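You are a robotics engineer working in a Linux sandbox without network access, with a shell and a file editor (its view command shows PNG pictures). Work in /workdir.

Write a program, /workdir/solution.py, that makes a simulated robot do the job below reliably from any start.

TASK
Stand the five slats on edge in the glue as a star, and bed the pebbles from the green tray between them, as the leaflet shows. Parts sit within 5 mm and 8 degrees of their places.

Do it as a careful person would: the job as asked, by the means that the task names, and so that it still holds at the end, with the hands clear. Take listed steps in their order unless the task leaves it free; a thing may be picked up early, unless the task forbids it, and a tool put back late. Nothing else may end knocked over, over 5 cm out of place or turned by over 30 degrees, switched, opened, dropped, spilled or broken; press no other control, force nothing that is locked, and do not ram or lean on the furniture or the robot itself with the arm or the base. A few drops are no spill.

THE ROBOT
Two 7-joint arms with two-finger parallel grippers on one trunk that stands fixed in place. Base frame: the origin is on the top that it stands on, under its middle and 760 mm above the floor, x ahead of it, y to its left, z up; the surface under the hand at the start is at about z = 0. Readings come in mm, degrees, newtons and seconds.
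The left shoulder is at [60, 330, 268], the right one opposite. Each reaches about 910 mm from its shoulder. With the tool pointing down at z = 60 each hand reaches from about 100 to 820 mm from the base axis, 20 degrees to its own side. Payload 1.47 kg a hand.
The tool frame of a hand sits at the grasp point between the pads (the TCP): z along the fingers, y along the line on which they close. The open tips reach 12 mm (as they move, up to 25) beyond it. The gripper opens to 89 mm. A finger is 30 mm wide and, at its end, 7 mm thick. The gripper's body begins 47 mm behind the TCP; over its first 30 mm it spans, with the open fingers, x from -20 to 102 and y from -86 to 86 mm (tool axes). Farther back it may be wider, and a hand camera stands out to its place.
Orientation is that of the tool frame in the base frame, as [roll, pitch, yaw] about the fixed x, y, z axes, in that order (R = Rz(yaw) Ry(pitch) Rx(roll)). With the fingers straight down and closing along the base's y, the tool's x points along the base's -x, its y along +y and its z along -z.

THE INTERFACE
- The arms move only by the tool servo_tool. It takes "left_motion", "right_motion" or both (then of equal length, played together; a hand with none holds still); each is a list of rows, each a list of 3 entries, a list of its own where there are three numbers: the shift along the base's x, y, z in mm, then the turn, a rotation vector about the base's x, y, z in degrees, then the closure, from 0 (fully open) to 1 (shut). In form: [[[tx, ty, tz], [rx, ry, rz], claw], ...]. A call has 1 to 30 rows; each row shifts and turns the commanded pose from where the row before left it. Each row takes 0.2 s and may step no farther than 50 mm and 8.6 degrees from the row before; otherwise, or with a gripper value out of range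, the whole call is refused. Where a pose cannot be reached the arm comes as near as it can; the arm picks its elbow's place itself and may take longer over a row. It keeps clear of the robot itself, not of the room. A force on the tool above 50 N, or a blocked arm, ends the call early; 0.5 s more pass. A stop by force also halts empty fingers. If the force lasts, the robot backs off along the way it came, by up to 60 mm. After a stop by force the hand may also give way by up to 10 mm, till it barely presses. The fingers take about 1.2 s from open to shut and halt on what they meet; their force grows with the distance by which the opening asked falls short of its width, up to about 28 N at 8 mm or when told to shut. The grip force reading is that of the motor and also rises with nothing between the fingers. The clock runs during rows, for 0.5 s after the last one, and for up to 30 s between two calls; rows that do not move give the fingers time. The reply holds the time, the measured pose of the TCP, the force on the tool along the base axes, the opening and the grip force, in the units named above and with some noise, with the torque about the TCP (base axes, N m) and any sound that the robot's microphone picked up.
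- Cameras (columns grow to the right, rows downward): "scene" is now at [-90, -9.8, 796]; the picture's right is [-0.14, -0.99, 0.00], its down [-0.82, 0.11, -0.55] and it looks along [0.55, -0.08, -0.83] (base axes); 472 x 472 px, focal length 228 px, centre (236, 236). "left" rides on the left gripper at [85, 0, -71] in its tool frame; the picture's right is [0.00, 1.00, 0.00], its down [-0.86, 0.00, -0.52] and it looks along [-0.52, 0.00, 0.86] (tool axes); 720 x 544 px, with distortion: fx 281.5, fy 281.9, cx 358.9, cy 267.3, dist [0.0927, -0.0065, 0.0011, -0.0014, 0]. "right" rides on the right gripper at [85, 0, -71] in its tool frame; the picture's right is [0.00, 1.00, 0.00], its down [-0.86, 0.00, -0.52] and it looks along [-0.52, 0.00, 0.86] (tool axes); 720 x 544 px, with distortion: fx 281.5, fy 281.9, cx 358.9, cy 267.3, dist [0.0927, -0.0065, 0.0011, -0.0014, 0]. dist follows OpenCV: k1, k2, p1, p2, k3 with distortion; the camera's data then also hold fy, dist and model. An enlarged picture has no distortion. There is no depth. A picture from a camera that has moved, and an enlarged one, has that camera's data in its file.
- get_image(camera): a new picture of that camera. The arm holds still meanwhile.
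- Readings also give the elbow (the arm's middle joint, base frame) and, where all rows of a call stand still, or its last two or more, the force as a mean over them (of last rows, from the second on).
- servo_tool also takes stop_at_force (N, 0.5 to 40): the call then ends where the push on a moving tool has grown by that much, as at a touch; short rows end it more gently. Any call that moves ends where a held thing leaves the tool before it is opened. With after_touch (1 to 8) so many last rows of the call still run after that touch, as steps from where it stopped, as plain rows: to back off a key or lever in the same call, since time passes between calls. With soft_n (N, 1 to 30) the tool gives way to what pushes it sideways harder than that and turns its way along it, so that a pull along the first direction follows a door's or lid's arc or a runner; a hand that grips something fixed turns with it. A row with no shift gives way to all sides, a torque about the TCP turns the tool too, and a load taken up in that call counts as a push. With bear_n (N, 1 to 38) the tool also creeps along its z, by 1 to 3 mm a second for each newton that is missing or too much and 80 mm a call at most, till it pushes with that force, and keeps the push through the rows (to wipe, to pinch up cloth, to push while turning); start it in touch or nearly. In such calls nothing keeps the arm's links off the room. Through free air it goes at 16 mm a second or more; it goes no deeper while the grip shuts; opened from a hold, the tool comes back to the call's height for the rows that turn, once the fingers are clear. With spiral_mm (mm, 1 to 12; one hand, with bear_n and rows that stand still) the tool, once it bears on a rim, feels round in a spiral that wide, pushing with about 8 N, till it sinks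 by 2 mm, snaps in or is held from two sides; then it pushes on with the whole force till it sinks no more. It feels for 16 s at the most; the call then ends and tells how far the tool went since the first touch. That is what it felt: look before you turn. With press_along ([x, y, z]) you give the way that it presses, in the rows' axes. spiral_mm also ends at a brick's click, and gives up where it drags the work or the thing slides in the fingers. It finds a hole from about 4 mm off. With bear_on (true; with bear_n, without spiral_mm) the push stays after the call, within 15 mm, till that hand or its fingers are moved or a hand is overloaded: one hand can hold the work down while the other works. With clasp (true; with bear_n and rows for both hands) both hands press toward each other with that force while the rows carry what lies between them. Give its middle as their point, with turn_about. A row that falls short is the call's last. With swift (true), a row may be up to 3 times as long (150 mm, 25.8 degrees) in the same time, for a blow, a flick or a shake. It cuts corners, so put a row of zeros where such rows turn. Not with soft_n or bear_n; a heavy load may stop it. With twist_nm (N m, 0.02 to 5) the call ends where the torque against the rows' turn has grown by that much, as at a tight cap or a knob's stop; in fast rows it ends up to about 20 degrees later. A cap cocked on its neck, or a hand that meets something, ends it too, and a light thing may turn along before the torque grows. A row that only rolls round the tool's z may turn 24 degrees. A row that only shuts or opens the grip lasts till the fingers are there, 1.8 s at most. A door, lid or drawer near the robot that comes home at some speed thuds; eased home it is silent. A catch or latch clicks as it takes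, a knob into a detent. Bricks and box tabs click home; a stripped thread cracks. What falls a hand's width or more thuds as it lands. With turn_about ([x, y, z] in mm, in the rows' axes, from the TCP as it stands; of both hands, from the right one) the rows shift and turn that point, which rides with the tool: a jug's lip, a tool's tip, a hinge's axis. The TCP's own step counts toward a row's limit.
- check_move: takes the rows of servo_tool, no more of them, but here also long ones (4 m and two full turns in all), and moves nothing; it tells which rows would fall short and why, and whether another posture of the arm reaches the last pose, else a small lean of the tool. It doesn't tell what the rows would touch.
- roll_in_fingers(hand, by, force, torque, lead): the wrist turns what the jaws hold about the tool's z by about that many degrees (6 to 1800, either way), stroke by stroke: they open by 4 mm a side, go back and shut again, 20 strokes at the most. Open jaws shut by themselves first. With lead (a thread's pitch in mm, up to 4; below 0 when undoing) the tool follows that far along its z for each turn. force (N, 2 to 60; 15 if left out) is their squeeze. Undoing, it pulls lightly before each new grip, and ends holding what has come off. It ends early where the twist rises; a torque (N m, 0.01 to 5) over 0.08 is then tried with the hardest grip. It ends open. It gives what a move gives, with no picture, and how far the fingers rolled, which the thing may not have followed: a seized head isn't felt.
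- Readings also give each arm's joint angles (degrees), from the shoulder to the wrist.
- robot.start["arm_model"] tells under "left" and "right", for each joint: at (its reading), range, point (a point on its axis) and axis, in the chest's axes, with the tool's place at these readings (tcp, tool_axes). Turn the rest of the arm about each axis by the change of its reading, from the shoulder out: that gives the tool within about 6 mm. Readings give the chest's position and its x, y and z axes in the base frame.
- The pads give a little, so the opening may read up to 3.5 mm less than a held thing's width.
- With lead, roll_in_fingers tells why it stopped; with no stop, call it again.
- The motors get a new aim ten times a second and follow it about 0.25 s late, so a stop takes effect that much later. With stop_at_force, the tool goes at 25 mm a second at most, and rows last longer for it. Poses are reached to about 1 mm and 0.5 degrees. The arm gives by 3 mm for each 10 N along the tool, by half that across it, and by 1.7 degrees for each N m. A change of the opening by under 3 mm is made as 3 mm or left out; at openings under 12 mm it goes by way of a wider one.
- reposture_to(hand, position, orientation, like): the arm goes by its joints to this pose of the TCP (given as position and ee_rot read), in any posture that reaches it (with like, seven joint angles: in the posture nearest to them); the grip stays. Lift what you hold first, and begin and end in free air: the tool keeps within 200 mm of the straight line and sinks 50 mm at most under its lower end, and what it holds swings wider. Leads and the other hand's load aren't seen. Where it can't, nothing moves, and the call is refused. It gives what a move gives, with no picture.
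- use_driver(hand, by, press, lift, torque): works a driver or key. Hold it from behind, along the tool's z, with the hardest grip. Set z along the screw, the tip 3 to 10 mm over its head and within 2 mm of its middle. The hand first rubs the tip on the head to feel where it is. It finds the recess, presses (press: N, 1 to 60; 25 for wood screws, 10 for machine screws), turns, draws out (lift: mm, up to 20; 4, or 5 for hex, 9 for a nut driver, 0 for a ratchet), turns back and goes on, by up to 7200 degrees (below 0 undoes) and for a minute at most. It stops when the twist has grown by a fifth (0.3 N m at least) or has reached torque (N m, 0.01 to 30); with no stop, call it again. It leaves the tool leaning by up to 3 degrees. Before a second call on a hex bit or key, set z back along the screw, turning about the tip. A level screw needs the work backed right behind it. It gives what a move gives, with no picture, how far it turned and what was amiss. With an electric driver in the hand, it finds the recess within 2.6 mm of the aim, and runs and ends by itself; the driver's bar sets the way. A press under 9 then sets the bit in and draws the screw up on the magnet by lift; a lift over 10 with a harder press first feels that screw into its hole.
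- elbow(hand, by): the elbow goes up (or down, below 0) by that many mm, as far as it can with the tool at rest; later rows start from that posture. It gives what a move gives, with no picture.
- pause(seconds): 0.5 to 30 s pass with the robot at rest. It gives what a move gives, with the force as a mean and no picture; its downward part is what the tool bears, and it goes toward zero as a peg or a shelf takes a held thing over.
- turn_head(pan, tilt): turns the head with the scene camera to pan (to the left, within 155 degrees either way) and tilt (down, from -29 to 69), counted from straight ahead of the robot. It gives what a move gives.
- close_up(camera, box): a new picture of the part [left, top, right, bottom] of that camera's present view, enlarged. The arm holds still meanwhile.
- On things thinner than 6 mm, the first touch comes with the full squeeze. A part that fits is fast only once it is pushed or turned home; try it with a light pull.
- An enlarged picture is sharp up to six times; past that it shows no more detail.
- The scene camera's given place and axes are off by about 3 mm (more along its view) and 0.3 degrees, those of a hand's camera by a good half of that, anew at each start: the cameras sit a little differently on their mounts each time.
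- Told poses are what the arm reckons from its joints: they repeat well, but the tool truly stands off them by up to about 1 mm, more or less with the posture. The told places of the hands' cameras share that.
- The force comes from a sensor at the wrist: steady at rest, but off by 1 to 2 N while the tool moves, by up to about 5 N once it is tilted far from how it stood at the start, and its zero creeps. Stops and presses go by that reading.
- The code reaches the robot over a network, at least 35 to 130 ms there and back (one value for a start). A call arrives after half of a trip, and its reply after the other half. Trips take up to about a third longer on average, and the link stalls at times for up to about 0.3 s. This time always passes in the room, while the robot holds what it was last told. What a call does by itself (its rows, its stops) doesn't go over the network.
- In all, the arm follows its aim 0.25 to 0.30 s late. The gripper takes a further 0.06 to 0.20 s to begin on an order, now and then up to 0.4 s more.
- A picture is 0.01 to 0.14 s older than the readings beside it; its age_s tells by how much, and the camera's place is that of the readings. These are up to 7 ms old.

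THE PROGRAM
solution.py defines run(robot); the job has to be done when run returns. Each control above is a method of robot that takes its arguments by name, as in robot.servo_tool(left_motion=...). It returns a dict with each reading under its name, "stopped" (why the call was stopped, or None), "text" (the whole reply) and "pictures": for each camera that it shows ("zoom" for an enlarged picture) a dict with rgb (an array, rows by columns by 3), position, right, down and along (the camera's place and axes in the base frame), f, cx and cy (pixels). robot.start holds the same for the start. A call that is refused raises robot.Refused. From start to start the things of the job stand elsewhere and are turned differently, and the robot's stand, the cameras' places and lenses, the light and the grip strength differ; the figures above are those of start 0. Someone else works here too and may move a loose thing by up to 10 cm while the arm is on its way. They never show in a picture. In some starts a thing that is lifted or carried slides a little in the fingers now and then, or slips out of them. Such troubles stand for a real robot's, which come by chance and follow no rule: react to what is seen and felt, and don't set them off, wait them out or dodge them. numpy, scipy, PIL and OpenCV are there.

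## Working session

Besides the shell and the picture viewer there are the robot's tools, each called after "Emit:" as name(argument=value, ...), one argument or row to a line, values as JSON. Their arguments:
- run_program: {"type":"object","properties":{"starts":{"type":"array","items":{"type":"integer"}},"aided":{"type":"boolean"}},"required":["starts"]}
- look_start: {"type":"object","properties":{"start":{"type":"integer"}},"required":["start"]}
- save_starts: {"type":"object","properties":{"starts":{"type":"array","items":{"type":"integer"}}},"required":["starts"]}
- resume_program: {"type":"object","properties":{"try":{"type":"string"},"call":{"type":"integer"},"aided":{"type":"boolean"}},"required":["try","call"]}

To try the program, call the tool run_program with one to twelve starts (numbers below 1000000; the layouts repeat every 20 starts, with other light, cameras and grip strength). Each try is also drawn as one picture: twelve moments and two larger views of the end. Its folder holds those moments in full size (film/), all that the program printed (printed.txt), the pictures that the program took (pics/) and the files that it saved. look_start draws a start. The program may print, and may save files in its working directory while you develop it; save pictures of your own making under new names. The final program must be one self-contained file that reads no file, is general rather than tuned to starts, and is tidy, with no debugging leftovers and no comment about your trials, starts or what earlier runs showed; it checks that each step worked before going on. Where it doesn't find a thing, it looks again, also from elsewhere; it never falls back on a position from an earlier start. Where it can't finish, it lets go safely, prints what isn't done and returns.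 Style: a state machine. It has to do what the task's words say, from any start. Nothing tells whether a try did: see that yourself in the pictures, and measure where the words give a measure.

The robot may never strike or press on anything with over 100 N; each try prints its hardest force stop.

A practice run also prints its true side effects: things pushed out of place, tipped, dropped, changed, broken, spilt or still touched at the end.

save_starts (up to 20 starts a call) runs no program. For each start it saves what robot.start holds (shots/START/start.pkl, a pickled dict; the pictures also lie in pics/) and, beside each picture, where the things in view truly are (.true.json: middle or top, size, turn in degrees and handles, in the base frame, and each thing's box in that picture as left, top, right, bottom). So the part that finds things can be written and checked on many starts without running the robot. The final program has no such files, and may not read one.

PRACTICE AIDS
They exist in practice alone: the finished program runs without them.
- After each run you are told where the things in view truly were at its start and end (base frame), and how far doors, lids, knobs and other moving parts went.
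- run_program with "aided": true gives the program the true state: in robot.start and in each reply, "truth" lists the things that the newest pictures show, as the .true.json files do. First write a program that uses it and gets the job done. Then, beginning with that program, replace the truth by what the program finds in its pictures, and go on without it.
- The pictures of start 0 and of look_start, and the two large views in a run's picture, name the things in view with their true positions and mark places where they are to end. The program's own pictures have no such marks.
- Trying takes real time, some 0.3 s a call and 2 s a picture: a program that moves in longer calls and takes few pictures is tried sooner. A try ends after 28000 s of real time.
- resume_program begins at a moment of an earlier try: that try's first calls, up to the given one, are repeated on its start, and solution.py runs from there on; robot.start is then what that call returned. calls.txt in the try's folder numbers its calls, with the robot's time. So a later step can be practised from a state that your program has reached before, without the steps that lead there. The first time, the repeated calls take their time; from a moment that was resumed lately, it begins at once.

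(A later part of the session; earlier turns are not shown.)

```bash
cd /workdir; sed -n 1,520p core.py
```

```text
"""Pebble star: stands five slats on edge in the glue and beds fourteen pebbles between them.

The left hand sets the slats, the right hand the pebbles, in the leaflet's order. Lengths are in
mm and angles in degrees. A plane pose is (x, y, yaw); a hand's pose is (x, y, z, yaw, tilt, roll).
"""
from dataclasses import dataclass, replace
from enum import Enum, auto

import cv2
import numpy as np
from scipy import ndimage
from scipy.spatial import ConvexHull
from scipy.spatial.transform import Rotation

# ---------------------------------------------------------------- the things

GLUE_Z, RACK_Z, TRAY_Z, TABLE_Z = 8.3, 8.0, 4.0, 0.0
BOARD_EDGES = (95.0, 74.5, 96.7, 75.2)  # the glue's edges from the board's middle: +x, +y, -x, -y
SLAT_LENGTH, SLAT_THICKNESS, SLAT_HEIGHT = 110.0, 8.0, 21.3
TRAY_HALF, TRAY_WALL = np.array([89.0, 131.0]), 5.0
NO_RACK = np.array([[0.0, 0.0, 999.0]])  # an outline that is far from every point

ANGLES, RADIUS_STEP = np.arange(0.0, 360.0, 2.0), 0.05
RADII = np.arange(2.0, 22.0, RADIUS_STEP)
TINT_WEIGHTS = np.float32([1, 2.5, 2.5])
PEBBLE_HEIGHT = {"red": 18.0, "tan": 17.0, "black": 16.0, "grey": 15.0}
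PEBBLE_COLOUR = {"red": (0.45, 0.25, 0.21), "tan": (0.70, 0.66, 0.53),
                 "black": (0.19, 0.19, 0.19), "grey": (0.41, 0.44, 0.46)}
PEBBLE_SHAPE = {  # the outline from above: harmonics of its radius
    "red": (12.96, 0, .95 + .48j, -.67j, .06 + .16j, .15 - .22j, .03 + .05j, .05 - .02j),
    "tan": (13.05, 0, 1.25 + .26j, -.42 + .04j, .03 - .06j, -.01 - .04j, .06 + .10j, -.02 + .03j),
    "black": (11.52, 0, 1.35 - .03j, -.36 + .37j, .20 + .09j, -.03 + .01j, -.01 - .04j, -.03 + .02j),
    "grey": (11.03, 0, .29 - .27j, .24 - .01j, .02 - .02j, -.08 - .01j, -.08 - .03j, -.03 + .05j)}

QUARTERS = ((1, 1), (-1, 1), (1, -1), (-1, -1))
LEAFLET = (  # its steps in order: the kind of part and its poses on the board
    ("slat", [(0.0, 0.0, 90.0)]),
    ("slat", [(50.1 * a, 37.6 * b, 38.0 * a * b) for a, b in QUARTERS]),
    ("red", [(42.6, -0.3, -1.0), (-42.6, -0.3, -1.0)]),
    ("tan", [(75.2 * a, 19.8 * b, -90 - 20.0 * a * b) for a, b in QUARTERS]),
    ("black", [(20.3 * a, 42.6 * b, -90 - 14.5 * a * b) for a, b in QUARTERS]),
    ("grey", [(45.5 * a, 60.8 * b, -91 - 55.0 * a * b) for a, b in QUARTERS]))
SLAT_EASE = np.array([1.8, 1.1])  # the diagonals keep this much farther from the middle
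GOOD_SLAT, GOOD_PEBBLE, ALLOWED = (3.3, 5.0), (3.7, 5.0), (4.5, 7.0)  # how far off its place, and turned
MOST_SWAY = 2.5  # how far a slat's ends may stand sideways, into the pebbles' room
MOST_TRIES, MOST_ROLLS = 8, 14  # for one place
MOST_PICKS, MOST_TROUBLES = 90, 30  # for the whole job

# ---------------------------------------------------------------- the robot

DOWN = np.diag([-1.0, 1.0, -1.0])
MOUNT = np.array([85.0, 0.0, -70.7])  # a hand's camera in the tool frame
MOUNT_AXES = np.array([[0, 1, 0], [-0.8563, 0, -0.5165], [-0.5165, 0, 0.8563]])
TIPS_IN_CAMERA = np.array([0.0, 18.46, 109.3])
FULL_OPENING, TIP_REACH, WRIST_LENGTH = 88.9, 25.3, 247.0
PAD_HALF, PLATE_HALF, PLATE_THICKNESS, BAR_HALF, BAR_THICKNESS = 15.0, 15.5, 7.0, 9.0, 13.3
HAND_CORNERS = np.array([(x, y * s) for x, y in ((-102, 45), (20, 45), (9, 70), (-9, 70)) for s in (1, -1)], float)
BACK_LIMIT = 585.0  # the leaflet and the heater stand behind this x
LEAFLET_LEAN = 20.0  # how much nearer the leaflet is for a hand down at the table
CARRY_Z = 76.0
HANDOVER = (350.0, 0.0, 100.0)  # where the hands meet
RELEASE_GAP = 1.3
LOOK_YAW = 180.0
LANE, LANE_HALF = np.array([-190.0, 0.0]), (18.0, 65.0)  # for rolling pebbles: before the board, off its paper
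ROLL_TILTS = (6.5, 2.5, 0.0)  # with too little tilt the pebble slides, with too much the fingertips do
ROLL_STROKE = 42.0


# ---------------------------------------------------------------- geometry

def heading(deg):
    a = np.radians(deg)
    return np.stack([np.cos(a), np.sin(a)], -1)


def turned(points, deg):
    p = np.asarray(points, float)
    c, s = np.cos(np.radians(deg)), np.sin(np.radians(deg))
    return np.stack([c * p[..., 0] - s * p[..., 1], s * p[..., 0] + c * p[..., 1]], -1)


def wrap(deg, period=360.0):
    return (deg + period / 2) % period - period / 2


def to_world(frame, points):
    return frame[..., :2] + turned(points, frame[..., 2])


def to_frame(frame, points):
    return turned(np.asarray(points) - frame[:2], -frame[2])


def compose(frame, pose):
    return np.append(to_world(frame, pose[:2]), frame[2] + pose[2])


def relative(frame, pose):
    return np.append(to_frame(frame, pose[:2]), pose[2] - frame[2])


def apart(a, b):
    return float(np.hypot(a[0] - b[0], a[1] - b[1]))


def at_height(points, z):
    p = np.asarray(points, float)
    return np.concatenate([p, np.broadcast_to(z, p.shape[:-1])[..., None]], -1)


def grid(centre, half, step, yaw=0.0):
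    a, b = (np.arange(-int(h / step), int(h / step) + 1) * step for h in half)
    return np.asarray(centre)[:2] + turned(np.stack(np.meshgrid(a, b, indexing="ij"), -1), yaw)


def box_distance(points, half):
    """Distance to a rectangle round the origin, below zero inside it."""
    d = np.abs(points) - half
    return np.linalg.norm(np.maximum(d, 0), axis=-1) + np.minimum(d.max(-1), 0)


def peak(values):
    """Where the values are highest along the last axis, between samples."""
    i = np.clip(np.argmax(values, -1), 1, values.shape[-1] - 2)[..., None]
    a, b, c = (np.take_along_axis(values, i + k, -1)[..., 0] for k in (-1, 0, 1))
    return i[..., 0] + np.clip((a - c) / np.minimum(2 * (a - 2 * b + c), -1e-9), -1, 1)


def radii_of(harmonics, angles=ANGLES):
    return np.real(np.exp(1j * np.radians(angles)[..., None] * np.arange(len(harmonics))) @ np.array(harmonics))


OUTLINES = {kind: np.array([radii_of(shape, side * (ANGLES - ANGLES[:, None])) for side in (1, -1)])
            for kind, shape in PEBBLE_SHAPE.items()}  # by the side that is up, the turn and the angle
OVALS = np.array([radii_of(((long + short) / 2, 0, (long - short) / 2), ANGLES - ANGLES[:90, None])
                  for long in (11.0, 12.5, 14.0) for short in (8.0, 9.5, 11.0)])


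@dataclass(eq=False)
class Part:
    kind: str
    pose: np.ndarray
    floor: float  # the height of what it rests on
    upright: bool = True  # a slat on edge, a pebble with its top side up
    exact: bool = False  # its turn has been measured
    fit: float = 1.0  # how well its outline showed in the picture, from 0 to 1
    traced: np.ndarray = None  # the radii of a pebble that does not lie flat

    @property
    def half(self):
        return np.array([SLAT_LENGTH, SLAT_THICKNESS if self.upright else SLAT_HEIGHT]) / 2

    @property
    def height(self):
        if self.kind == "slat":
            return SLAT_HEIGHT if self.upright else SLAT_THICKNESS
        return PEBBLE_HEIGHT[self.kind] * (1.0 if self.traced is None else 1.45)

    @property
    def radii(self):
        """A pebble's outline at ANGLES, in its own frame."""
        return OUTLINES[self.kind][0 if self.upright else 1, 0] if self.traced is None else self.traced

    def askew(self, yaw):
        """How far a pebble's length is turned from this yaw. A nearly round one never is."""
        x, y = 2 * (self.radii[:, None] * heading(2 * ANGLES)).mean(0)
        return wrap(self.pose[2] + np.degrees(np.arctan2(y, x)) / 2 - yaw, 180) if np.hypot(x, y) > 0.75 else 0.0

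    def distance(self, points):
        p = to_frame(self.pose, points)
        if self.kind == "slat":
            return box_distance(p, self.half)
        angle = np.degrees(np.arctan2(p[..., 1], p[..., 0]))
        return np.linalg.norm(p, axis=-1) - self.radii[np.rint(angle / 2).astype(int) % len(ANGLES)]

    def outline(self):
        if self.kind == "slat":
            return to_world(self.pose, np.linspace(np.array([-1, 1]) * self.half, self.half, 23)[:, None]
                            * [(1, 1), (1, -1)]).reshape(-1, 2)
        return to_world(self.pose, heading(ANGLES[::5]) * self.radii[::5, None])

    def gap(self, other):
        """The distance between two parts, below zero where they overlap."""
        return min(self.distance(other.outline()).min(), self.distance(other.pose[:2]))

    def error(self, pose):
        """How far it is from this pose, and how far turned."""
        return apart(self.pose, pose), abs(wrap(self.pose[2] - pose[2], 180 if self.kind == "slat" else 360))


@dataclass(eq=False)
class Place:
    step: int
    kind: str
    pose: np.ndarray  # on the board
    part: Part = None  # what lies there now
    tries: int = 0
    done: bool = False

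    @property
    def ease(self):
        """The shift on the board that leaves more room for the fingers between the slats."""
        return np.sign(self.pose[:2]) * SLAT_EASE * (self.kind == "slat")

    def judge(self, board, parts):
        """Finds its part among these. Once pebbles lie round it, one that has passed has wider limits."""
        pose = compose(board, self.pose)
        near = [part for part in parts if part.kind == self.kind and apart(part.pose, pose) < 15]
        self.part = part = min(near, key=lambda part: apart(part.pose, pose), default=None)
        lenient = self.tries >= 3 or self.done and any(other.kind != "slat" for other in parts)
        limits = ALLOWED if lenient else GOOD_SLAT if self.kind == "slat" else GOOD_PEBBLE
        self.done = part is not None and part.exact and all(np.less_equal(part.error(pose), limits))
        if self.done and self.kind == "slat":
            ends = to_frame(board, to_world(part.pose, part.half * [(1, 0), (-1, 0)]))
            sway = np.abs(to_frame(self.pose, ends - self.ease)[:, 1]).max()
            self.done = part.upright and (lenient or sway < MOST_SWAY)


# ---------------------------------------------------------------- seeing

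class View:
    """A picture, in units of the glue's white, and the camera that took it."""

    def __init__(self, picture, position, white):
        self.image = picture["rgb"].astype(np.float32) / np.float32(white)
        self.position = np.array(position, float)
        self.axes = np.array([picture[k] for k in ("right", "down", "along")], float)
        self.focal = np.array([picture["f"], picture.get("fy", picture["f"])], float)
        self.centre = np.array([picture["cx"], picture["cy"]], float)
        self.dist = picture.get("dist")

    def slopes(self, points):
        q = (np.asarray(points, float) - self.position) @ self.axes.T
        return q[..., :2] / np.maximum(q[..., 2:], 1.0)

    def pixels(self, points):
        x, y = np.moveaxis(self.slopes(points), -1, 0)
        if self.dist is not None:
            k1, k2, p1, p2, k3 = self.dist
            r = np.minimum(x * x + y * y, 4.0)
            g = 1 + k1 * r + k2 * r ** 2 + k3 * r ** 3
            x, y = (x * g + 2 * p1 * x * y + p2 * (r + 2 * x * x),
                    y * g + p1 * (r + 2 * y * y) + 2 * p2 * x * y)
        return np.stack([x, y], -1) * self.focal + self.centre

    def at(self, pixels):
        uv = pixels.reshape(-1, pixels.shape[-2], 2).astype(np.float32)
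        found = cv2.remap(self.image, uv, None, cv2.INTER_LINEAR, borderMode=cv2.BORDER_REPLICATE)
        return found.reshape(pixels.shape[:-1] + (3,))

    def colours(self, points):
        return self.at(self.pixels(points))

    def sees(self, points):
        """Which points lie in the picture, and not where the fingers may hide them."""
        uv, (x, y) = self.pixels(points), np.moveaxis(self.slopes(points), -1, 0)
        inside = ((uv >= 0) & (uv <= np.array(self.image.shape[1::-1]) - 1)).all(-1)
        return inside & (y < np.clip(0.6 * np.abs(x) - 0.25, 0.12, 0.7))


def tints(colours):
    """Brightness and two tints; a shadow changes the first and hardly the others."""
    r, g, b = np.moveaxis(np.asarray(colours, np.float32), -1, 0)
    level = (r + g + b) / 3 + 0.06
    return np.stack([np.log(level), (r - b) / level, (g - (r + b) / 2) / level], -1)


def brightness(colours):
    return np.log(colours.mean(-1) + 0.06)


def brown(colours):
    """1 on the rack's brown, 0 on other colours."""
    r, g, b = np.moveaxis(colours, -1, 0)
    return np.clip(np.minimum(0.6 * (r - g), g - b) / ((r + g + b) / 3 + 0.04) / 0.12 - 0.17, 0, 1)


def paint(colours):
    """1 on the slats' paint, 0 on the rack and on light things."""
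    return (1 - brown(colours)) * np.clip((0.45 - np.minimum(colours[..., 1], colours[..., 2] + 0.1)) / 0.15, 0, 1)


def glue_edge(inner, outer):
    """How much two neighbouring colours look like the glue's edge, from 0 to 1."""
    return np.tanh(np.maximum(brightness(inner) - brightness(outer), 0) / 0.15)


def slat_edge(inner, outer):
    """The same for a slat's edge: paint within, a lighter or brown ground without, or any sharp change."""
    darker = (np.sqrt(np.abs(outer.min(-1))) - np.sqrt(np.abs(inner.min(-1)))) / 0.25
    browner = np.minimum(paint(inner), brown(outer))
    change = np.linalg.norm((tints(inner) - tints(outer)) * TINT_WEIGHTS, axis=-1) / 0.5
    return 0.6 * np.tanh(np.maximum(darker, 1.5 * browner).clip(0)) + 0.4 * np.tanh(change)


def likeness(colours, kind):
    """1 where the colour is that of such a pebble, 0 where it is far from it."""
    spread = (0.45, 0.3, 0.14) if kind == "red" else (0.45, 0.12, 0.09)
    return np.exp(-(((tints(colours) - tints(PEBBLE_COLOUR[kind])) / spread) ** 2).sum(-1) ** 2)


def fingertips(view):
    """The middle between the open fingertips, in the camera's axes."""
    offsets = np.linspace(-0.07, 0.07, 281)

    def edge(x, y, way):
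        points = np.stack([x, y], -1)[:, None] + offsets[:, None] * np.array(way)
        shade = view.at(points * view.focal + view.centre).mean((0, 2))
        return np.interp(peak(ndimage.gaussian_filter1d(shade, 3, order=1)), np.arange(len(offsets)), offsets)

    tips = []
    for side in (-1, 1):
        x, y = side * 0.425, 0.168
        down = np.linspace(0.025, 0.08, 24)
        for _ in range(3):
            x -= side * edge(x - side * 0.3 * down, y + down, (-side, 0))
            y -= edge(x + side * np.linspace(0.028, 0.05, 12), np.full(12, y), (0, -1))
        tips.append((x, y))
    tips = np.array(tips)
    return np.append(tips.mean(0), 1.0) * 92.0 / (tips[1, 0] - tips[0, 0])


def box_edges(reaches, top, bottom, camera, counts):
    """Rows (x, y, normal x, normal y, inner z, outer z) round a box as this camera sees it."""
    rows = []
    for k, reach in enumerate(reaches):
        normal, along = heading(90.0 * k), heading(90.0 * k + 90)
        spread = np.linspace(-1, 1, counts[k % 2]) * (0.9 * reaches[(k + 1) % 4] - 1)
        outer = bottom if camera @ normal > reach else top
        rows += [(*(reach * normal + t * along), *normal, top, outer) for t in spread]
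    return np.array(rows)


def board_edges():
    return box_edges(BOARD_EDGES, GLUE_Z, GLUE_Z, np.zeros(2), (30, 36))


def slat_edges(slat, view):
    return box_edges(np.tile(slat.half, 2), slat.floor + slat.height, slat.floor,
                     to_frame(slat.pose, view.position[:2]), (7, 20))


def edge_fits(view, edges, measure, pose, offsets, width):
    """How well each edge point would fit, were it moved out by these offsets."""
    return measure(*(view.colours(at_height(to_world(
        pose, edges[:, None, :2] + (offsets + side * width)[:, None] * edges[:, None, 2:4]), z[:, None]))
        for side, z in ((-1, edges[:, 4]), (1, edges[:, 5]))))


def fit_edges(view, edges, measure, pose, reach, turn):
    """The pose near this one at which the edges fit best, and how well each point does."""
    cube = np.stack(np.meshgrid(*[np.linspace(-1, 1, 15)] * 3, indexing="ij"), -1).reshape(-1, 3)
    levers = np.vstack([edges[:, 2:4].T, np.radians(edges[:, 0] * edges[:, 3] - edges[:, 1] * edges[:, 2])])
    for span in (reach, reach, 0.8):
        moves = cube * (span, span, turn * span / reach)
        steps = np.rint(moves @ levers / 0.1).astype(int)
        offsets = np.arange(steps.min(), steps.max() + 1) * 0.1
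        table = edge_fits(view, edges, measure, pose, offsets, max(0.5, span / 6))
        fits = table[np.arange(len(edges)), steps - steps.min()].mean(-1)
        pose = compose(pose, moves[fits >= fits.max() - 0.003].mean(0))
    return pose, edge_fits(view, edges, measure, pose, np.zeros(1), 1.0)[:, 0]


def side_fits(edges, fits):
    return np.array([fits[edges[:, 2:4] @ heading(90.0 * k) > 0.5].mean() for k in range(4)])


def fit_board(view, pose):
    """The board's pose near this one, or None."""
    edges = board_edges()
    pose, fits = fit_edges(view, edges, glue_edge, pose, 6.0, 3.0)
    sides = side_fits(edges, fits)
    return pose if min(sides) > 0.18 and np.mean(sides) > 0.45 else None


def find_board(view, centre, half):
    """The board's rough pose in this region, or None: a white patch with a thin dark line round it."""
    best, step = (0.4, None), 2.0
    reach = np.hypot(*half) + 125
    for yaw in np.arange(-60.0, 61.0, 2.0):
        points = grid(centre, (reach, reach), step, yaw)
        shade = brightness(view.colours(at_height(points, GLUE_Z)))
        sides = []
        for axis, (across, along) in enumerate(((97, 75), (76, 95))):
            dip = np.minimum(*(np.roll(shade, k, axis) for k in (-3, 3))) - shade
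            dip = np.tanh(ndimage.maximum_filter1d(dip, 3, axis).clip(0) / 0.06) * (shade > -0.8)
            dip = ndimage.uniform_filter1d(dip, int(2 * along / step) - 4, 1 - axis)
            sides += [np.roll(dip, side * round(across / step), axis) for side in (1, -1)]
        white = ndimage.uniform_filter(1.0 * (shade > -0.5), (int(180 / step), int(140 / step)))
        fits = (np.min(sides, 0) + np.mean(sides, 0)) * (white > 0.25) * (box_distance(points - centre, half) < 0)
        if fits.max() > best[0]:
            best = fits.max(), np.append(points.reshape(-1, 2)[fits.argmax()], yaw)
    return best[1]


def register(view, board, slats):
    """The board's pose as this close view has it, by its edges and its slats, or None."""
    edges = [board_edges()]
    for slat in slats:
        own, pose = slat_edges(slat, view), relative(board, slat.pose)
        edges.append(np.column_stack([to_world(pose, own[:, :2]), -turned(own[:, 2:4], pose[2]), own[:, 5], own[:, 4]]))
    edges = np.vstack(edges)
    edges = edges[view.sees(at_height(to_world(board, edges[:, :2]), edges[:, 4]))]
    if len(edges) < 20:
        return board
    pose, fits = fit_edges(view, edges, glue_edge, board, 3.0, 0.6)
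    return pose if fits.mean() > 0.25 and apart(pose, board) < 4 else None


def distinct(parts):
    """The parts without those that overlap one that fits better."""
    kept = []
    for part in sorted(parts, key=lambda part: -part.fit):
        if all(part.gap(other) > -3 or part.kind == other.kind == "slat" and part.error(other.pose)[1] > 25
               for other in kept):
            kept.append(part)
    return kept


def fit_slat(view, slat, reach):
    """The slat, moved to where its edges fit best."""
    edges = slat_edges(slat, view)
    pose, fits = fit_edges(view, edges, slat_edge, slat.pose, reach, reach * 0.7)
    sides = side_fits(edges, fits)
    return replace(slat, pose=pose, exact=True, fit=min(sides.mean(), sides.min() + 0.4))


def find_slats(view, centre, half, floor_at, expected=(), least=0.62):
    """The slats in this region, on edge or flat."""
    slats = [seen for slat in expected if (seen := fit_slat(view, slat, 4.0)).fit > 0.5]
    points = grid(centre, np.add(half, 60), 2.0)
    lifted = at_height(points, GLUE_Z + SLAT_HEIGHT - 4)
    painted = (paint(view.colours(lifted)) * view.sees(lifted)).astype(np.float32)
    for slat in slats:
        painted[slat.distance(points) < 3] = 0
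    cell = grid((0, 0), (60, 60), 2.0)
    yaws = np.arange(0.0, 180.0, 3.0)
    fits = []
    for yaw in yaws:
        u, v = np.abs(np.moveaxis(turned(cell, -yaw), -1, 0))
        middle, flanks = ((u < 52) & (np.abs(v - shift) < 3.5) for shift in (0, 17))
        fits.append(cv2.filter2D(painted, -1, middle / middle.sum() - flanks / flanks.sum()))
    fits = np.array(fits) * (box_distance(points - centre[:2], half) < 0)
    best, turn = fits.max(0), yaws[fits.argmax(0)]
    for _ in range(12):
        i = np.unravel_index(best.argmax(), best.shape)
        if best[i] < 0.3:
            break
        pose = np.append(points[i], turn[i])
        floor = floor_at(view, pose, 45.0)
        slat = max((fit_slat(view, Part("slat", compose(pose, (along, 0, 0)), floor, upright), 8.0)
                    for along in (-14, 0, 14) for upright in (True, False)), key=lambda slat: slat.fit)
        if slat.fit > least:
            slats.append(slat)
            best[slat.distance(points) < 5] = 0
        best[Part("slat", pose, floor).distance(points) < 5] = 0
    return distinct(slats)


def large_patches(points, shown, least):
    """The points of a 1.5 mm grid in those patches of a colour that cover at least this area."""
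    labels = ndimage.label(ndimage.binary_opening(shown, iterations=2))[0]
    return points[(labels > 0) & (np.bincount(labels.ravel())[labels] * 1.5 ** 2 > least)]


def find_rack(view, centre):
    """The outline of as much of the brown rack as shows round this point, as the equations of its sides."""
    points = grid(centre, (110, 110), 1.5)
    lifted = at_height(points, RACK_Z)
    r, g, b = np.moveaxis(ndimage.gaussian_filter(view.colours(lifted), (1, 1, 0)), -1, 0)
    patch = large_patches(points, (r > 1.2 * g + 0.01) & (b < 1.08 * g) & view.sees(lifted), 800)
    return ConvexHull(patch).equations if len(patch) else NO_RACK


def rack_distance(rack, points):
    return (points @ rack[:, :2].T + rack[:, 2]).max(-1)


def find_tray(view, centre, half):
    """The pose of the green tray, or None."""
    points = grid(centre, half, 1.5)
    shades = tints(ndimage.gaussian_filter(view.colours(at_height(points, 12.0)), (1, 1, 0)))
    patch = large_patches(points, shades[..., 2] > 0.13, 10000)
    if not len(patch):
        return None
    middle, size, yaw = cv2.minAreaRect(patch.astype(np.float32))
    if size[0] > size[1]:
        size, yaw = size[::-1], yaw + 90
    return np.append(middle, wrap(yaw, 180)) if np.abs(np.array(size) - 2 * TRAY_HALF).max() < 14 else None


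def rim_strength(view, centre, z, blur):
    """How sharply the colour changes outward from a centre, at ANGLES and RADII, and the colours."""
    colours = view.colours(at_height(centre + heading(ANGLES)[:, None] * RADII[:, None], z))
    sigma = max(blur, 0.9 * np.linalg.norm(view.position - (*centre, z)) / view.focal[0]) / RADIUS_STEP
    change = ndimage.gaussian_filter(tints(colours) * TINT_WEIGHTS, (1.5, sigma, 0), (0, 1, 0),
                                     mode=("wrap", "nearest", "nearest"))
    return np.linalg.norm(change, axis=-1) * sigma, colours


def match_outline(view, outlines, centre, z, stages):
    """Which of the outlines fits best near this point: its index, that of its turn, and its centre."""
    centre, rays = np.array(centre[:2], float), np.arange(0, len(ANGLES), 3)
    for reach, stride, blur in stages:
        gain = np.tanh(rim_strength(view, centre, z, blur)[0] / 0.1).ravel()
        shifts = grid((0, 0), (reach, reach), reach / 6).reshape(-1, 2)
        starts = rays * len(RADII) + 0.5 + (shifts @ heading(ANGLES[rays]).T - RADII[0]) / RADIUS_STEP
        fits = np.array([[gain.take((starts + outline[rays] / RADIUS_STEP).astype(int), mode="clip").mean(-1)
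                          for outline in turns[::stride]] for turns in outlines])
        index, turn, shift = np.unravel_index(fits.argmax(), fits.shape)
        centre = centre + shifts[shift]
    return index, turn * stride, centre


def follow_rim(strength, outline, reach, basis, spread):
    """Bends an outline to the rim near it. Gives the basis' terms, the misses left and the rim's sharpness."""
    found = RADII[0] + RADIUS_STEP * peak(np.where(np.abs(RADII - outline[:, None]) < reach, strength, 0))
    gain = np.tanh(strength[np.arange(len(ANGLES)), np.rint((found - RADII[0]) / RADIUS_STEP).astype(int)] / 0.1)
    weights = gain
    for _ in range(6):
```

```bash
cd /workdir; sed -n 520,1010p core.py
```

```text
    for _ in range(6):
        terms = np.linalg.lstsq(basis * weights[:, None], (found - outline) * weights, rcond=None)[0]
        misses = found - outline - basis @ terms
        weights = gain / np.hypot(1, misses / spread)
    return terms, np.abs(misses), gain


def has_colour(colours, outline, kind):
    return likeness(np.median(colours[:, (RADII > 4) & (RADII < outline.min() - 1)], (0, 1)), kind) > 0.02


def fit_pebble(view, kind, centre, floor):
    """The flat-lying pebble that fits best near this point. Its turn is true only from straight above."""
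    z, rays = floor + PEBBLE_HEIGHT[kind] / 2, heading(ANGLES)
    swell = PEBBLE_HEIGHT[kind] / 2 * rays @ (centre[:2] - view.position[:2]) / (view.position[2] - z)
    outlines = np.hypot(OUTLINES[kind], swell)
    side, turn, centre = match_outline(view, outlines, centre, z, ((4.0, 6, 0.5), (1.2, 3, 0.25), (0.3, 2, 0.12)))
    strength, colours = rim_strength(view, centre, z, 0.1)
    outline = outlines[side, turn]
    slope = (np.roll(outline, 1) - np.roll(outline, -1)) / (2 * ANGLES[1])
    terms, misses, gain = follow_rim(strength, outline, 0.35, np.column_stack([rays, slope, np.ones(len(rays))]), 0.06)
    pose = np.append(centre + terms[:2], wrap(ANGLES[turn] + terms[2]))
    fit = np.percentile(gain, 20) * has_colour(colours, outline, kind)
    return Part(kind, pose, floor, side == 0, np.median(misses) < (0.055, 0.13)[side], fit)


def trace_pebble(view, kind, centre, floor):
    """A pebble that lies on its side or leans, by the smooth outline that shows round this point."""
    z = floor + 11.0
    index, turn, centre = match_outline(view, OVALS, centre, z, ((4.0, 8, 0.5), (1.2, 4, 0.35)))
    strength, colours = rim_strength(view, centre, z, 0.1)
    outline = OVALS[index, turn]
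    basis = np.column_stack([np.ones(len(ANGLES))] + [heading(k * ANGLES) for k in range(1, 5)])
    for reach in (1.2, 0.7, 0.35):
        terms, _, gain = follow_rim(strength, outline, reach, basis, 0.15)
        outline = np.clip(outline + basis @ terms, 6.0, 17.0)
    fit = np.percentile(gain, 25) * has_colour(colours, outline, kind)
    return Part(kind, np.append(centre, 0.0), floor, fit=fit, traced=outline)


def lies_alone(view, pebble):
    """Whether the ground round a pebble has plain stretches, unlike that in a heap of others."""
    ground = tints(view.colours(at_height(pebble.pose[:2] + 21 * heading(ANGLES), pebble.floor))) * TINT_WEIGHTS
    return np.percentile(np.linalg.norm(ground - np.roll(ground, 7, 0), axis=-1), 40) < 0.13


def ringed(colours):
    """How well an edge runs round each cell of a 1 mm grid, a pebble's radius away, from 0 to 1."""
    slopes, rims = np.stack(np.gradient(brightness(colours)), -1), []
    for way in heading(ANGLES[::10]):
        sharpness = np.tanh(np.abs(slopes @ way) / 0.04)
        rims.append(np.max([np.roll(sharpness, -np.rint(way * r).astype(int), (0, 1)) for r in (9.5, 11, 12.5)], 0))
    return np.percentile(rims, 25, axis=0)


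def find_pebbles(view, centre, half, floor_at, expected=(), slats=(), least=0.55):
    """The pebbles in this region."""
    pebbles = [seen for pebble in expected
               if (seen := fit_pebble(view, pebble.kind, pebble.pose, pebble.floor)).fit > 0.4]
    points = grid(centre, np.add(half, 18), 1.0)
    lifted = at_height(points, 14.0)
    colours = ndimage.gaussian_filter(view.colours(lifted), (1, 1, 0))
    free = np.min([part.distance(points) for part in [*slats, *pebbles]] + [np.full(points.shape[:2], 99.0)], 0)
    usable = view.sees(lifted) & (box_distance(points - centre[:2], half) < 0) & (free > 5)
    radius, rims = np.linalg.norm(grid((0, 0), (18, 18), 1.0), axis=-1), ringed(colours)
    for kind, (size, *_) in PEBBLE_SHAPE.items():
        disc, ring = radius < size - 2, np.abs(radius - size - 4) < 1.5
        like = likeness(colours, kind)
        within, without = (cv2.filter2D(shown, -1, patch / patch.sum())
                           for shown, patch in ((like, disc), (like * (free > 4), ring)))
        fits = usable * (within - np.minimum(without, 1.25 - rims))
        for _ in range(8):
            point = points.reshape(-1, 2)[fits.argmax()]
            if fits.max() < 0.35:
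                break
            pebble = fit_pebble(view, kind, point, floor_at(view, np.append(point, 0.0), 0.0))
            if pebble.fit <= least:
                pebble = trace_pebble(view, kind, point, pebble.floor)
            if (pebble.fit > least and all(pebble.gap(slat) > -4 for slat in slats)
                    and (pebble.floor in (GLUE_Z, TRAY_Z) or lies_alone(view, pebble))):
                pebbles.append(pebble)
            fits[np.linalg.norm(points - point, axis=-1) < 14] = 0
    return [replace(pebble, exact=False) for pebble in distinct(pebbles)]


# ---------------------------------------------------------------- planning

@dataclass
class Grasp:
    pose: np.ndarray  # the tool's plane pose in the part's frame
    width: float
    lift: float  # the fingertips above the part's underside
    gap: float  # each finger's room as it comes down, open
    cost: float


@dataclass
class Move:
    cost: float
    grasp: Grasp
    goal: np.ndarray
    floor: float
    place: Place = None  # None where the part is only set aside


class Surroundings:
    """What the fingers have to keep clear of."""

    def __init__(self, parts, board, rack, tray, mishaps):
        self.parts, self.board, self.rack, self.tray, self.mishaps = parts, board, rack, tray, mishaps
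        self.maps = {}

    def distances(self, points, z):
        """The distance from points at this height to the nearest thing."""
        room = np.full(points.shape[:-1], 50.0)
        middle = points.reshape(-1, 2).mean(0)
        reach = np.linalg.norm(points - middle, axis=-1).max()
        for part in self.parts:
            if part.floor + part.height > z - 1 and part.distance(middle) < reach:
                room = np.minimum(room, part.distance(points))
        if z < GLUE_Z + 0.5:
            room = np.minimum(room, box_distance(to_frame(self.board, points), BOARD_EDGES[2:]))
            room = np.minimum(room, rack_distance(self.rack, points))
        if self.tray is not None and z < 13.5:
            wall = box_distance(to_frame(self.tray, points), TRAY_HALF - 12) - 12 + TRAY_WALL / 2
            room = np.minimum(room, np.abs(wall) - TRAY_WALL / 2)
        return room

    def room(self, points, z):
        """The same for many points close together, read from a map."""
        centre = np.round(points.reshape(-1, 2)[::7].mean(0) / 20) * 20
        if (*centre, z) not in self.maps:
            self.maps[(*centre, z)] = self.distances(grid(centre, (80, 80), 0.8), z)
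        cells = np.moveaxis((points - centre + 80) / 0.8, -1, 0)
        return ndimage.map_coordinates(self.maps[(*centre, z)], cells, order=1, mode="nearest")

    def finger_room(self, tools, openings, z):
        """The fingers' least distance from anything, for each tool pose, with the tips at z."""
        room = []
        for half, inner, outer, rise in ((PLATE_HALF, 0.0, PLATE_THICKNESS, 0.0),
                                         (BAR_HALF, PLATE_THICKNESS, BAR_THICKNESS, 7.5)):
            x = np.r_[np.linspace(-half, half, 9), -half, half, -half, half]
            y = np.r_[[outer] * 9, [inner] * 2, [(inner + outer) / 2] * 2] + np.asarray(openings)[..., None] / 2
            y = np.concatenate([y, -y], -1)
            points = np.stack([np.broadcast_to(np.tile(x, 2), y.shape), y], -1)
            room.append(self.room(to_world(tools[..., None, :], points), z + rise).min(-1))
        return np.minimum(*room)

    def hand_fits(self, tools, floor):
        """Whether the hand keeps off the tall things at the back and beside the tray's right edge."""
        corners = to_world(tools[..., None, :], HAND_CORNERS)
        fits = corners[..., 0].max(-1) < BACK_LIMIT - LEAFLET_LEAN * (floor == TABLE_Z)
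        if self.tray is not None:
            beyond = -TRAY_HALF[1] - to_frame(self.tray, corners)[..., 1]
            fits &= (beyond < np.where(np.abs(HAND_CORNERS[:, 1]) > 60, 0, 35)).all(-1)
        return fits

    def distrust(self, tools):
        """A cost for tool poses like those at which something went wrong."""
        return sum(2.0 * (np.linalg.norm(tools[:, :2] - tool[:2], axis=-1) < 6)
                   * (np.abs(wrap(tools[:, 2] - tool[2], 180)) < 12) for tool in self.mishaps)


def pebble_grasps(pebble):
    """Ways to pinch a pebble, from the pads' middles out to their edges, which need less room beside it."""
    outline = heading(ANGLES) * pebble.radii[:, None]
    tangent = np.roll(outline, -2, 0) - np.roll(outline, 2, 0)
    grasps = []
    for angle in np.arange(0.0, 360.0, 5.0):
        along, across = turned(outline, -angle).T
        slopes = turned(tangent, -angle)
        for offset in (0, 4, 7, 10, 12, 14, 15, 16, 17):
            covered = along > offset - PAD_HALF
            ends = np.where(covered, across, -99).argmax(), np.where(covered, across, 99).argmin()
            width = across[ends[0]] - across[ends[1]]
            skew = abs(np.degrees(np.arctan2(along[ends[0]] - along[ends[1]], width)))
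            slope = max(np.degrees(np.arctan2(abs(slopes[k, 1]), abs(slopes[k, 0]))) for k in ends)
            margin = min(along[k] for k in ends) - (offset - PAD_HALF)
            if slope > 16 or skew > 16:
                continue
            cost = (skew / 9) ** 2 + (slope / 9) ** 2 + (max(0.0, 6 - margin) / 5) ** 2 + offset / 40
            point = turned((offset, (across[ends[0]] + across[ends[1]]) / 2), angle)
            grasps += [Grasp(np.append(point, angle + flip), width, 4.5, gap, cost + extra + flip / 1200)
                       for flip in (0, 180) for gap, extra in ((4.0, 0.0), (1.8, 1.5))]
    return grasps


def slat_grasps(slat):
    """Ways to hold a slat on edge by its faces, or a flat one by its edges with room for a second hand."""
    if slat.upright:
        holds = [(offset, flip, lift, abs(offset) / 12 + shallow) for offset in np.arange(-40.0, 41.0, 8.0)
                 for flip in (0, 180) for lift, shallow in ((10.0, 0.0), (15.0, 2.0))]
    else:
        holds = [(offset * side, 90 + 90 * side, 2.0, abs(offset - 32) / 8)
                 for offset in (24.0, 32.0, 40.0, 48.0) for side in (1, -1)]
    return [Grasp(np.array([offset, 0.0, flip]), 2 * slat.half[1], lift, gap, cost + narrow)
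            for offset, flip, lift, cost in holds for gap, narrow in ((6.0, 0.0), (3.0, 1.0))]


def tools_over(pose, grasps):
    poses = np.array([grasp.pose for grasp in grasps])
    return np.column_stack([to_world(pose, poses[:, :2]), pose[2] + poses[:, 2]])


def rate_grasps(arm, grasps, pose, floor, around, openings, wanted, least):
    """What it costs to have the fingers down at a part in this pose, for each grasp."""
    tools, lifts = tools_over(pose, grasps), np.array([grasp.lift for grasp in grasps])
    room = np.zeros(len(grasps))
    for lift in set(lifts):
        room[lifts == lift] = around.finger_room(tools[lifts == lift], openings[lifts == lift], floor + lift)
    costs = arm.strain(tools) + around.distrust(tools) + np.maximum(wanted - room, 0) ** 2 * 1.4 / wanted
    return np.where(around.hand_fits(tools, floor) & (room > least), costs, np.inf)


def usable_grasps(arm, part, around):
    """The grasps with which the fingers get at the part where it lies, with what that costs."""
    grasps = slat_grasps(part) if part.kind == "slat" else pebble_grasps(part)
    openings = np.array([grasp.width + 2 * grasp.gap for grasp in grasps])
    costs = rate_grasps(arm, grasps, part.pose, part.floor, around, openings, 2.5, -0.3)
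    return [replace(grasp, cost=grasp.cost + cost) for grasp, cost in zip(grasps, costs) if cost < np.inf]


def best_move(arm, grasps, goals, floor, around):
    """The cheapest way to set a part down at one of the goals (x, y, yaw, cost), or None."""
    moves = []
    openings = np.array([grasp.width + 2 * RELEASE_GAP for grasp in grasps])
    for goal in np.array(goals) if grasps else ():
        costs = rate_grasps(arm, grasps, goal[:3], floor, around, openings, 1.5, -1.0)
        costs += goal[3] + np.array([grasp.cost for grasp in grasps])
        moves.append(Move(costs.min(), grasps[costs.argmin()], goal[:3], floor))
    return cheapest(moves)


def way_out(arm, slat, around):
    """Where to drag a slat that lies flat on the table, so that the fingers have room on both its sides."""
    grasps, z = slat_grasps(slat), slat.floor + slat.height / 2
    openings = np.array([grasp.width + 2 * grasp.gap for grasp in grasps])
    room = np.minimum(around.distances(slat.outline(), z), 0.0)
    goals = []
    for way in heading(np.r_[around.board[2] + np.arange(0.0, 360.0, 15.0), slat.pose[2], slat.pose[2] + 180]):
        scrape = 0.0
        for distance in np.arange(5.0, 81.0, 5.0):
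            goal = slat.pose + np.append(distance * way, 0.0)
            scrape = max(scrape, (room - around.distances(slat.outline() + distance * way, z)).max())
            if scrape > 5:
                break
            cost = rate_grasps(arm, grasps, goal, slat.floor, around, openings, 6.0, -9.0).min()
            sideways = abs(way @ heading(slat.pose[2] + 90))
            goals.append((cost + 2 * scrape + distance / 40 * (1 + 3 * sideways), goal))
    return min(goals, key=lambda goal: goal[0])[1]


def cheapest(moves):
    return min((move for move in moves if move and move.cost < np.inf), key=lambda move: move.cost, default=None)


# ---------------------------------------------------------------- moving

class Trouble(Exception):
    """A step did not go as meant."""


def orientation(yaw, tilt=0.0, roll=0.0):
    return Rotation.from_euler("ZYX", [yaw, tilt, roll], degrees=True).as_matrix() @ DOWN


class Arm:
    """One arm. Its pose is the measured one, with the yaw counted on through the wrist's range."""

    def __init__(self, robot, side):
        self.robot, self.side = robot, side
        self.sign = 1 if side == "left" else -1
        self.shoulder = np.array([60.0, 330.0 * self.sign, 268.0])
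        self.take_reading(robot.start)
        self.asked = self.opening
        self.lens = robot.start["pictures"][side]
        self.camera_bias = self.lens["position"] - (self.pose[:3] + self.rotation @ MOUNT)
        self.mount_error = None
        self.first_posture = robot.start[side + "_joint angles"]
        self.stuck = False
        self.white = np.percentile(self.lens["rgb"].reshape(-1, 3), 90, axis=0)

    @property
    def opening(self):
        return self.reading[self.side + "_opening"]

    def bearing(self, points):
        return np.degrees(np.arctan2(points[..., 1] - self.shoulder[1], points[..., 0] - self.shoulder[0]))

    def strain(self, tools):
        """A cost for tool poses that bring the wrist near the end of its range."""
        return np.maximum(1 - np.abs(wrap(tools[..., 2] - self.bearing(tools))) / 25, 0) * 0.6

    def take_reading(self, reading):
        self.reading = reading
        self.rotation = Rotation.from_euler("xyz", reading[self.side + "_ee_rot"], degrees=True).as_matrix()
        yaw, tilt, roll = Rotation.from_matrix(self.rotation @ DOWN).as_euler("ZYX", degrees=True)
        position = np.array(reading[self.side + "_position"], float)
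        wound = self.bearing(position) + 180 + self.sign * reading[self.side + "_joint angles"][6]
        self.pose = np.append(position, (wound + wrap(yaw - wound), tilt, roll))

    def play(self, steps, opening=None, **limits):
        self.asked = self.asked if opening is None else opening
        claw = float(np.clip(1 - self.asked / FULL_OPENING, 0, 1))
        rows = [[list(map(float, shift)), list(map(float, turn)), claw] for shift, turn in steps]
        self.take_reading(self.robot.servo_tool(**{self.side + "_motion": rows}, **limits))

    def follow(self, poses, opening=None, **limits):
        """Plays one row for each pose. Tells whether the arm went all the way untouched."""
        for first in range(0, len(poses), 30):
            steps, position, rotation = [], self.pose[:3], self.rotation
            for pose in poses[first:first + 30]:
                turn = orientation(*pose[3:]) @ rotation.T
                steps.append((pose[:3] - position, Rotation.from_matrix(turn).as_rotvec(degrees=True)))
                position, rotation = pose[:3], turn @ rotation
            self.play(steps, opening, **limits)
            askew = np.degrees(Rotation.from_matrix(self.rotation @ rotation.T).magnitude())
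            if self.reading["stopped"] or np.linalg.norm(self.pose[:3] - position) > 4 or askew > 2.5:
                return False
        return True

    def line(self, start, end, step):
        count = max(1, int(np.ceil(max(np.linalg.norm(end[:3] - start[:3]) / step,
                                       np.linalg.norm(end[3:] - start[3:]) / 8.0))))
        return list(start + (end - start) * np.arange(1, count + 1)[:, None] / count)

    def travel(self, x, y, z, yaw, tilt=0.0, roll=0.0, opening=None, step=35.0):
        """Goes over to a pose at the greater of both heights, keeping off the back."""
        for _ in range(3):
            bearing = self.bearing(np.array([x, y]))
            wound = self.pose[3] + wrap(yaw - self.pose[3]) - bearing
            end = np.array([x, y, z, bearing + (wound if -12 < wound < 372 else wound % 360), tilt, roll])
            start, over = self.pose.copy(), end.copy()
            start[2] = over[2] = max(self.pose[2], z, CARRY_Z)
            level = self.line(start, over, step)
            for pose in level[:-1]:
                pose[0] = min(pose[0], BACK_LIMIT - turned(HAND_CORNERS, pose[3])[:, 0].max())
            poses, last = [], self.pose
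            for pose in [start, *level, end]:
                if np.abs(pose - last).max() > 0.01:
                    poses += self.line(last, pose, step + 10)
                last = pose
            if self.follow(poses + [end], opening):
                return
            if self.reading["stopped"]:
                break
        self.stuck = not self.reading["stopped"]
        raise Trouble(f"the {self.side} arm did not get there: {self.reading['stopped'] or 'out of reach'}")

    def rise(self, z, step=8.0):
        if z > self.pose[2] and not self.follow(self.line(self.pose, np.r_[self.pose[:2], z, self.pose[3:]], step)):
            raise Trouble(f"the {self.side} arm was stopped as it rose: {self.reading['stopped']}")

    def sink(self, tool, z, step, force):
        """Goes straight down to z at this plane pose. Tells whether it touched something on the way."""
        end = np.array([*tool[:2], z, self.pose[3] + wrap(tool[2] - self.pose[3]), 0.0, 0.0])
        start = np.r_[end[:2], self.pose[2], end[3:]]
        return not self.follow(self.line(self.pose, start, step) + self.line(start, end, step), stop_at_force=force)

    def reach(self, distance, step, **limits):
        """Goes along the fingers, or back. Tells whether it went all the way untouched."""
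        end = self.pose + np.r_[self.rotation[:, 2] * distance, 0, 0, 0]
        return self.follow(self.line(self.pose, end, step) + [end], **limits)

    def grip(self, opening, **limits):
        for _ in range(2):
            self.play([np.zeros((2, 3))], opening, **limits)

    def holds(self):
        return self.asked == 0 and self.opening > 3.5

    def keep_elbow_up(self):
        elbow = (self.reading[self.side + "_elbow"] - self.shoulder)[:2]
        if abs(turned(elbow, -self.bearing(self.pose))[1]) > 70 and self.pose[2] > CARRY_Z - 15:
            self.take_reading(self.robot.elbow(hand=self.side, by=300))

    def view(self, picture):
        view = View(picture, picture["position"], self.white)
        view.position -= self.camera_bias + (0 if self.mount_error is None else self.mount_error @ view.axes)
        return view

    def look(self, centre=None, half=None, z=GLUE_Z, yaw=0.0):
        """A picture from where the hand is: the whole of it, or enlarged on a patch."""
        if centre is None:
            return self.view(self.robot.get_image(camera=self.side)["pictures"][self.side])
        aim = View(self.lens, self.pose[:3] + self.rotation @ MOUNT, 1.0)
        aim.axes = MOUNT_AXES @ self.rotation.T
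        pixels = aim.pixels(at_height(grid(centre, half, min(half) / 4, yaw), z)).reshape(-1, 2)
        size = aim.image.shape[1::-1]
        box = np.r_[np.clip(pixels.min(0), 0, size), np.clip(pixels.max(0) + 1, 0, size)]
        return self.view(self.robot.close_up(camera=self.side, box=[int(v) for v in box])["pictures"]["zoom"])

    def hold_camera(self, point, z, tilt=20.0):
        """Brings the camera straight over a point, from a side where the wrist keeps off the shoulder."""
        def position(yaw):
            return np.append(point[:2], z) - orientation(yaw, tilt) @ MOUNT

        def awkwardness(yaw):
            wrist = position(yaw) - WRIST_LENGTH * orientation(yaw, tilt)[:, 2]
            return abs(yaw - LOOK_YAW) + 9 * max(0.0, 245 - np.linalg.norm(wrist - self.shoulder))

        self.keep_elbow_up()
        yaw = min(np.arange(30.0, 331.0, 30.0), key=awkwardness)
        self.travel(*position(yaw), yaw, tilt, opening=None if self.holds() else FULL_OPENING)

    def calibrate(self, board):
        """Finds how the camera sits on the hand, from the fingertips seen against the glue."""
        errors = []
        for shift in (50.0, 35.0, 20.0):
            self.travel(board[0] + shift, board[1], CARRY_Z, LOOK_YAW, opening=FULL_OPENING)
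            zoom = self.robot.close_up(camera=self.side, box=[180, 220, 540, 400])["pictures"]["zoom"]
            errors.append(fingertips(self.view(zoom)) - TIPS_IN_CAMERA)
        error = np.median(errors, 0)
        if np.linalg.norm(error) > 12:
            raise Trouble(f"the {self.side} camera does not show the fingertips where they belong")
        self.mount_error = error

    def unwind(self):
        """Brings an arm whose joints have run to their ends, or flipped, back to an easy posture."""
        self.stuck = False
        self.follow(self.line(self.pose, np.r_[self.pose[:2], max(self.pose[2], 220.0), self.pose[3:]], 30.0))
        self.take_reading(self.robot.reposture_to(hand=self.side, position=[380.0, 270.0 * self.sign, 290.0],
                                                  orientation=[180.0, 0.0, 180.0], like=self.first_posture))

    def park(self):
        spot = np.array([330.0, 450.0 * self.sign, 270.0])
        if np.linalg.norm(self.pose[:3] - spot) > 10:
            self.travel(*spot, LOOK_YAW, opening=FULL_OPENING)


# ---------------------------------------------------------------- the job

class State(Enum):
    PREPARE = auto()
    REVIEW = auto()
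    FIND = auto()
    PLAN = auto()
    PICK = auto()
    DRAG = auto()
    ROLL = auto()
    STAND_UP = auto()
    CARRY = auto()
    SET_DOWN = auto()
    RECOVER = auto()
    FINISH = auto()
    END = auto()


class Job:
    def __init__(self, robot):
        self.robot = robot
        self.arms = {side: Arm(robot, side) for side in ("left", "right")}
        self.arm = None  # the arm at work
        self.places = [Place(step, kind, np.array(pose))
                       for step, (kind, poses) in enumerate(LEAFLET) for pose in poses]
        self.board = self.tray = None
        self.rack = NO_RACK  # as much of it as showed round the latest slat
        self.on_board, self.off_board = [], []  # the parts in the latest looks
        self.strays = []  # those on the board that are not in a place
        self.open_places = []  # of the step in hand
        self.leads = []  # (kind, point): where a part was lost or set aside
        self.mishaps = []  # tool poses at which the fingers met something or took no hold
        self.part = self.move = self.held_width = None
        self.doubted = None  # where a part last failed to show between the fingers
        self.balked = False  # the held part has met something where it was to be set aside
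        self.prepared = self.inspected = False
        self.picks = self.troubles = 0
        self.misses = 0  # failed picks in a row
        self.rolls = 0  # how often a pebble has been rolled since the last one was placed
        self.roll_way = 90.0  # on the board

    def run(self):
        state = State.PREPARE
        while state is not State.END:
            try:
                state = getattr(self, state.name.lower())()
            except (Trouble, self.robot.Refused) as trouble:
                print(f"{state.name}: {trouble}")
                self.troubles += 1
                state = (State.END if state is State.FINISH else
                         State.FINISH if self.troubles > MOST_TROUBLES else State.RECOVER)

    # ---- looking

    @property
    def other_arm(self):
        return self.arms["right" if self.arm.side == "left" else "left"]

    def use(self, side):
        """Puts this arm to work and the other one out of its way. Tells whether that was a change."""
        changed = self.arm is not self.arms[side]
```

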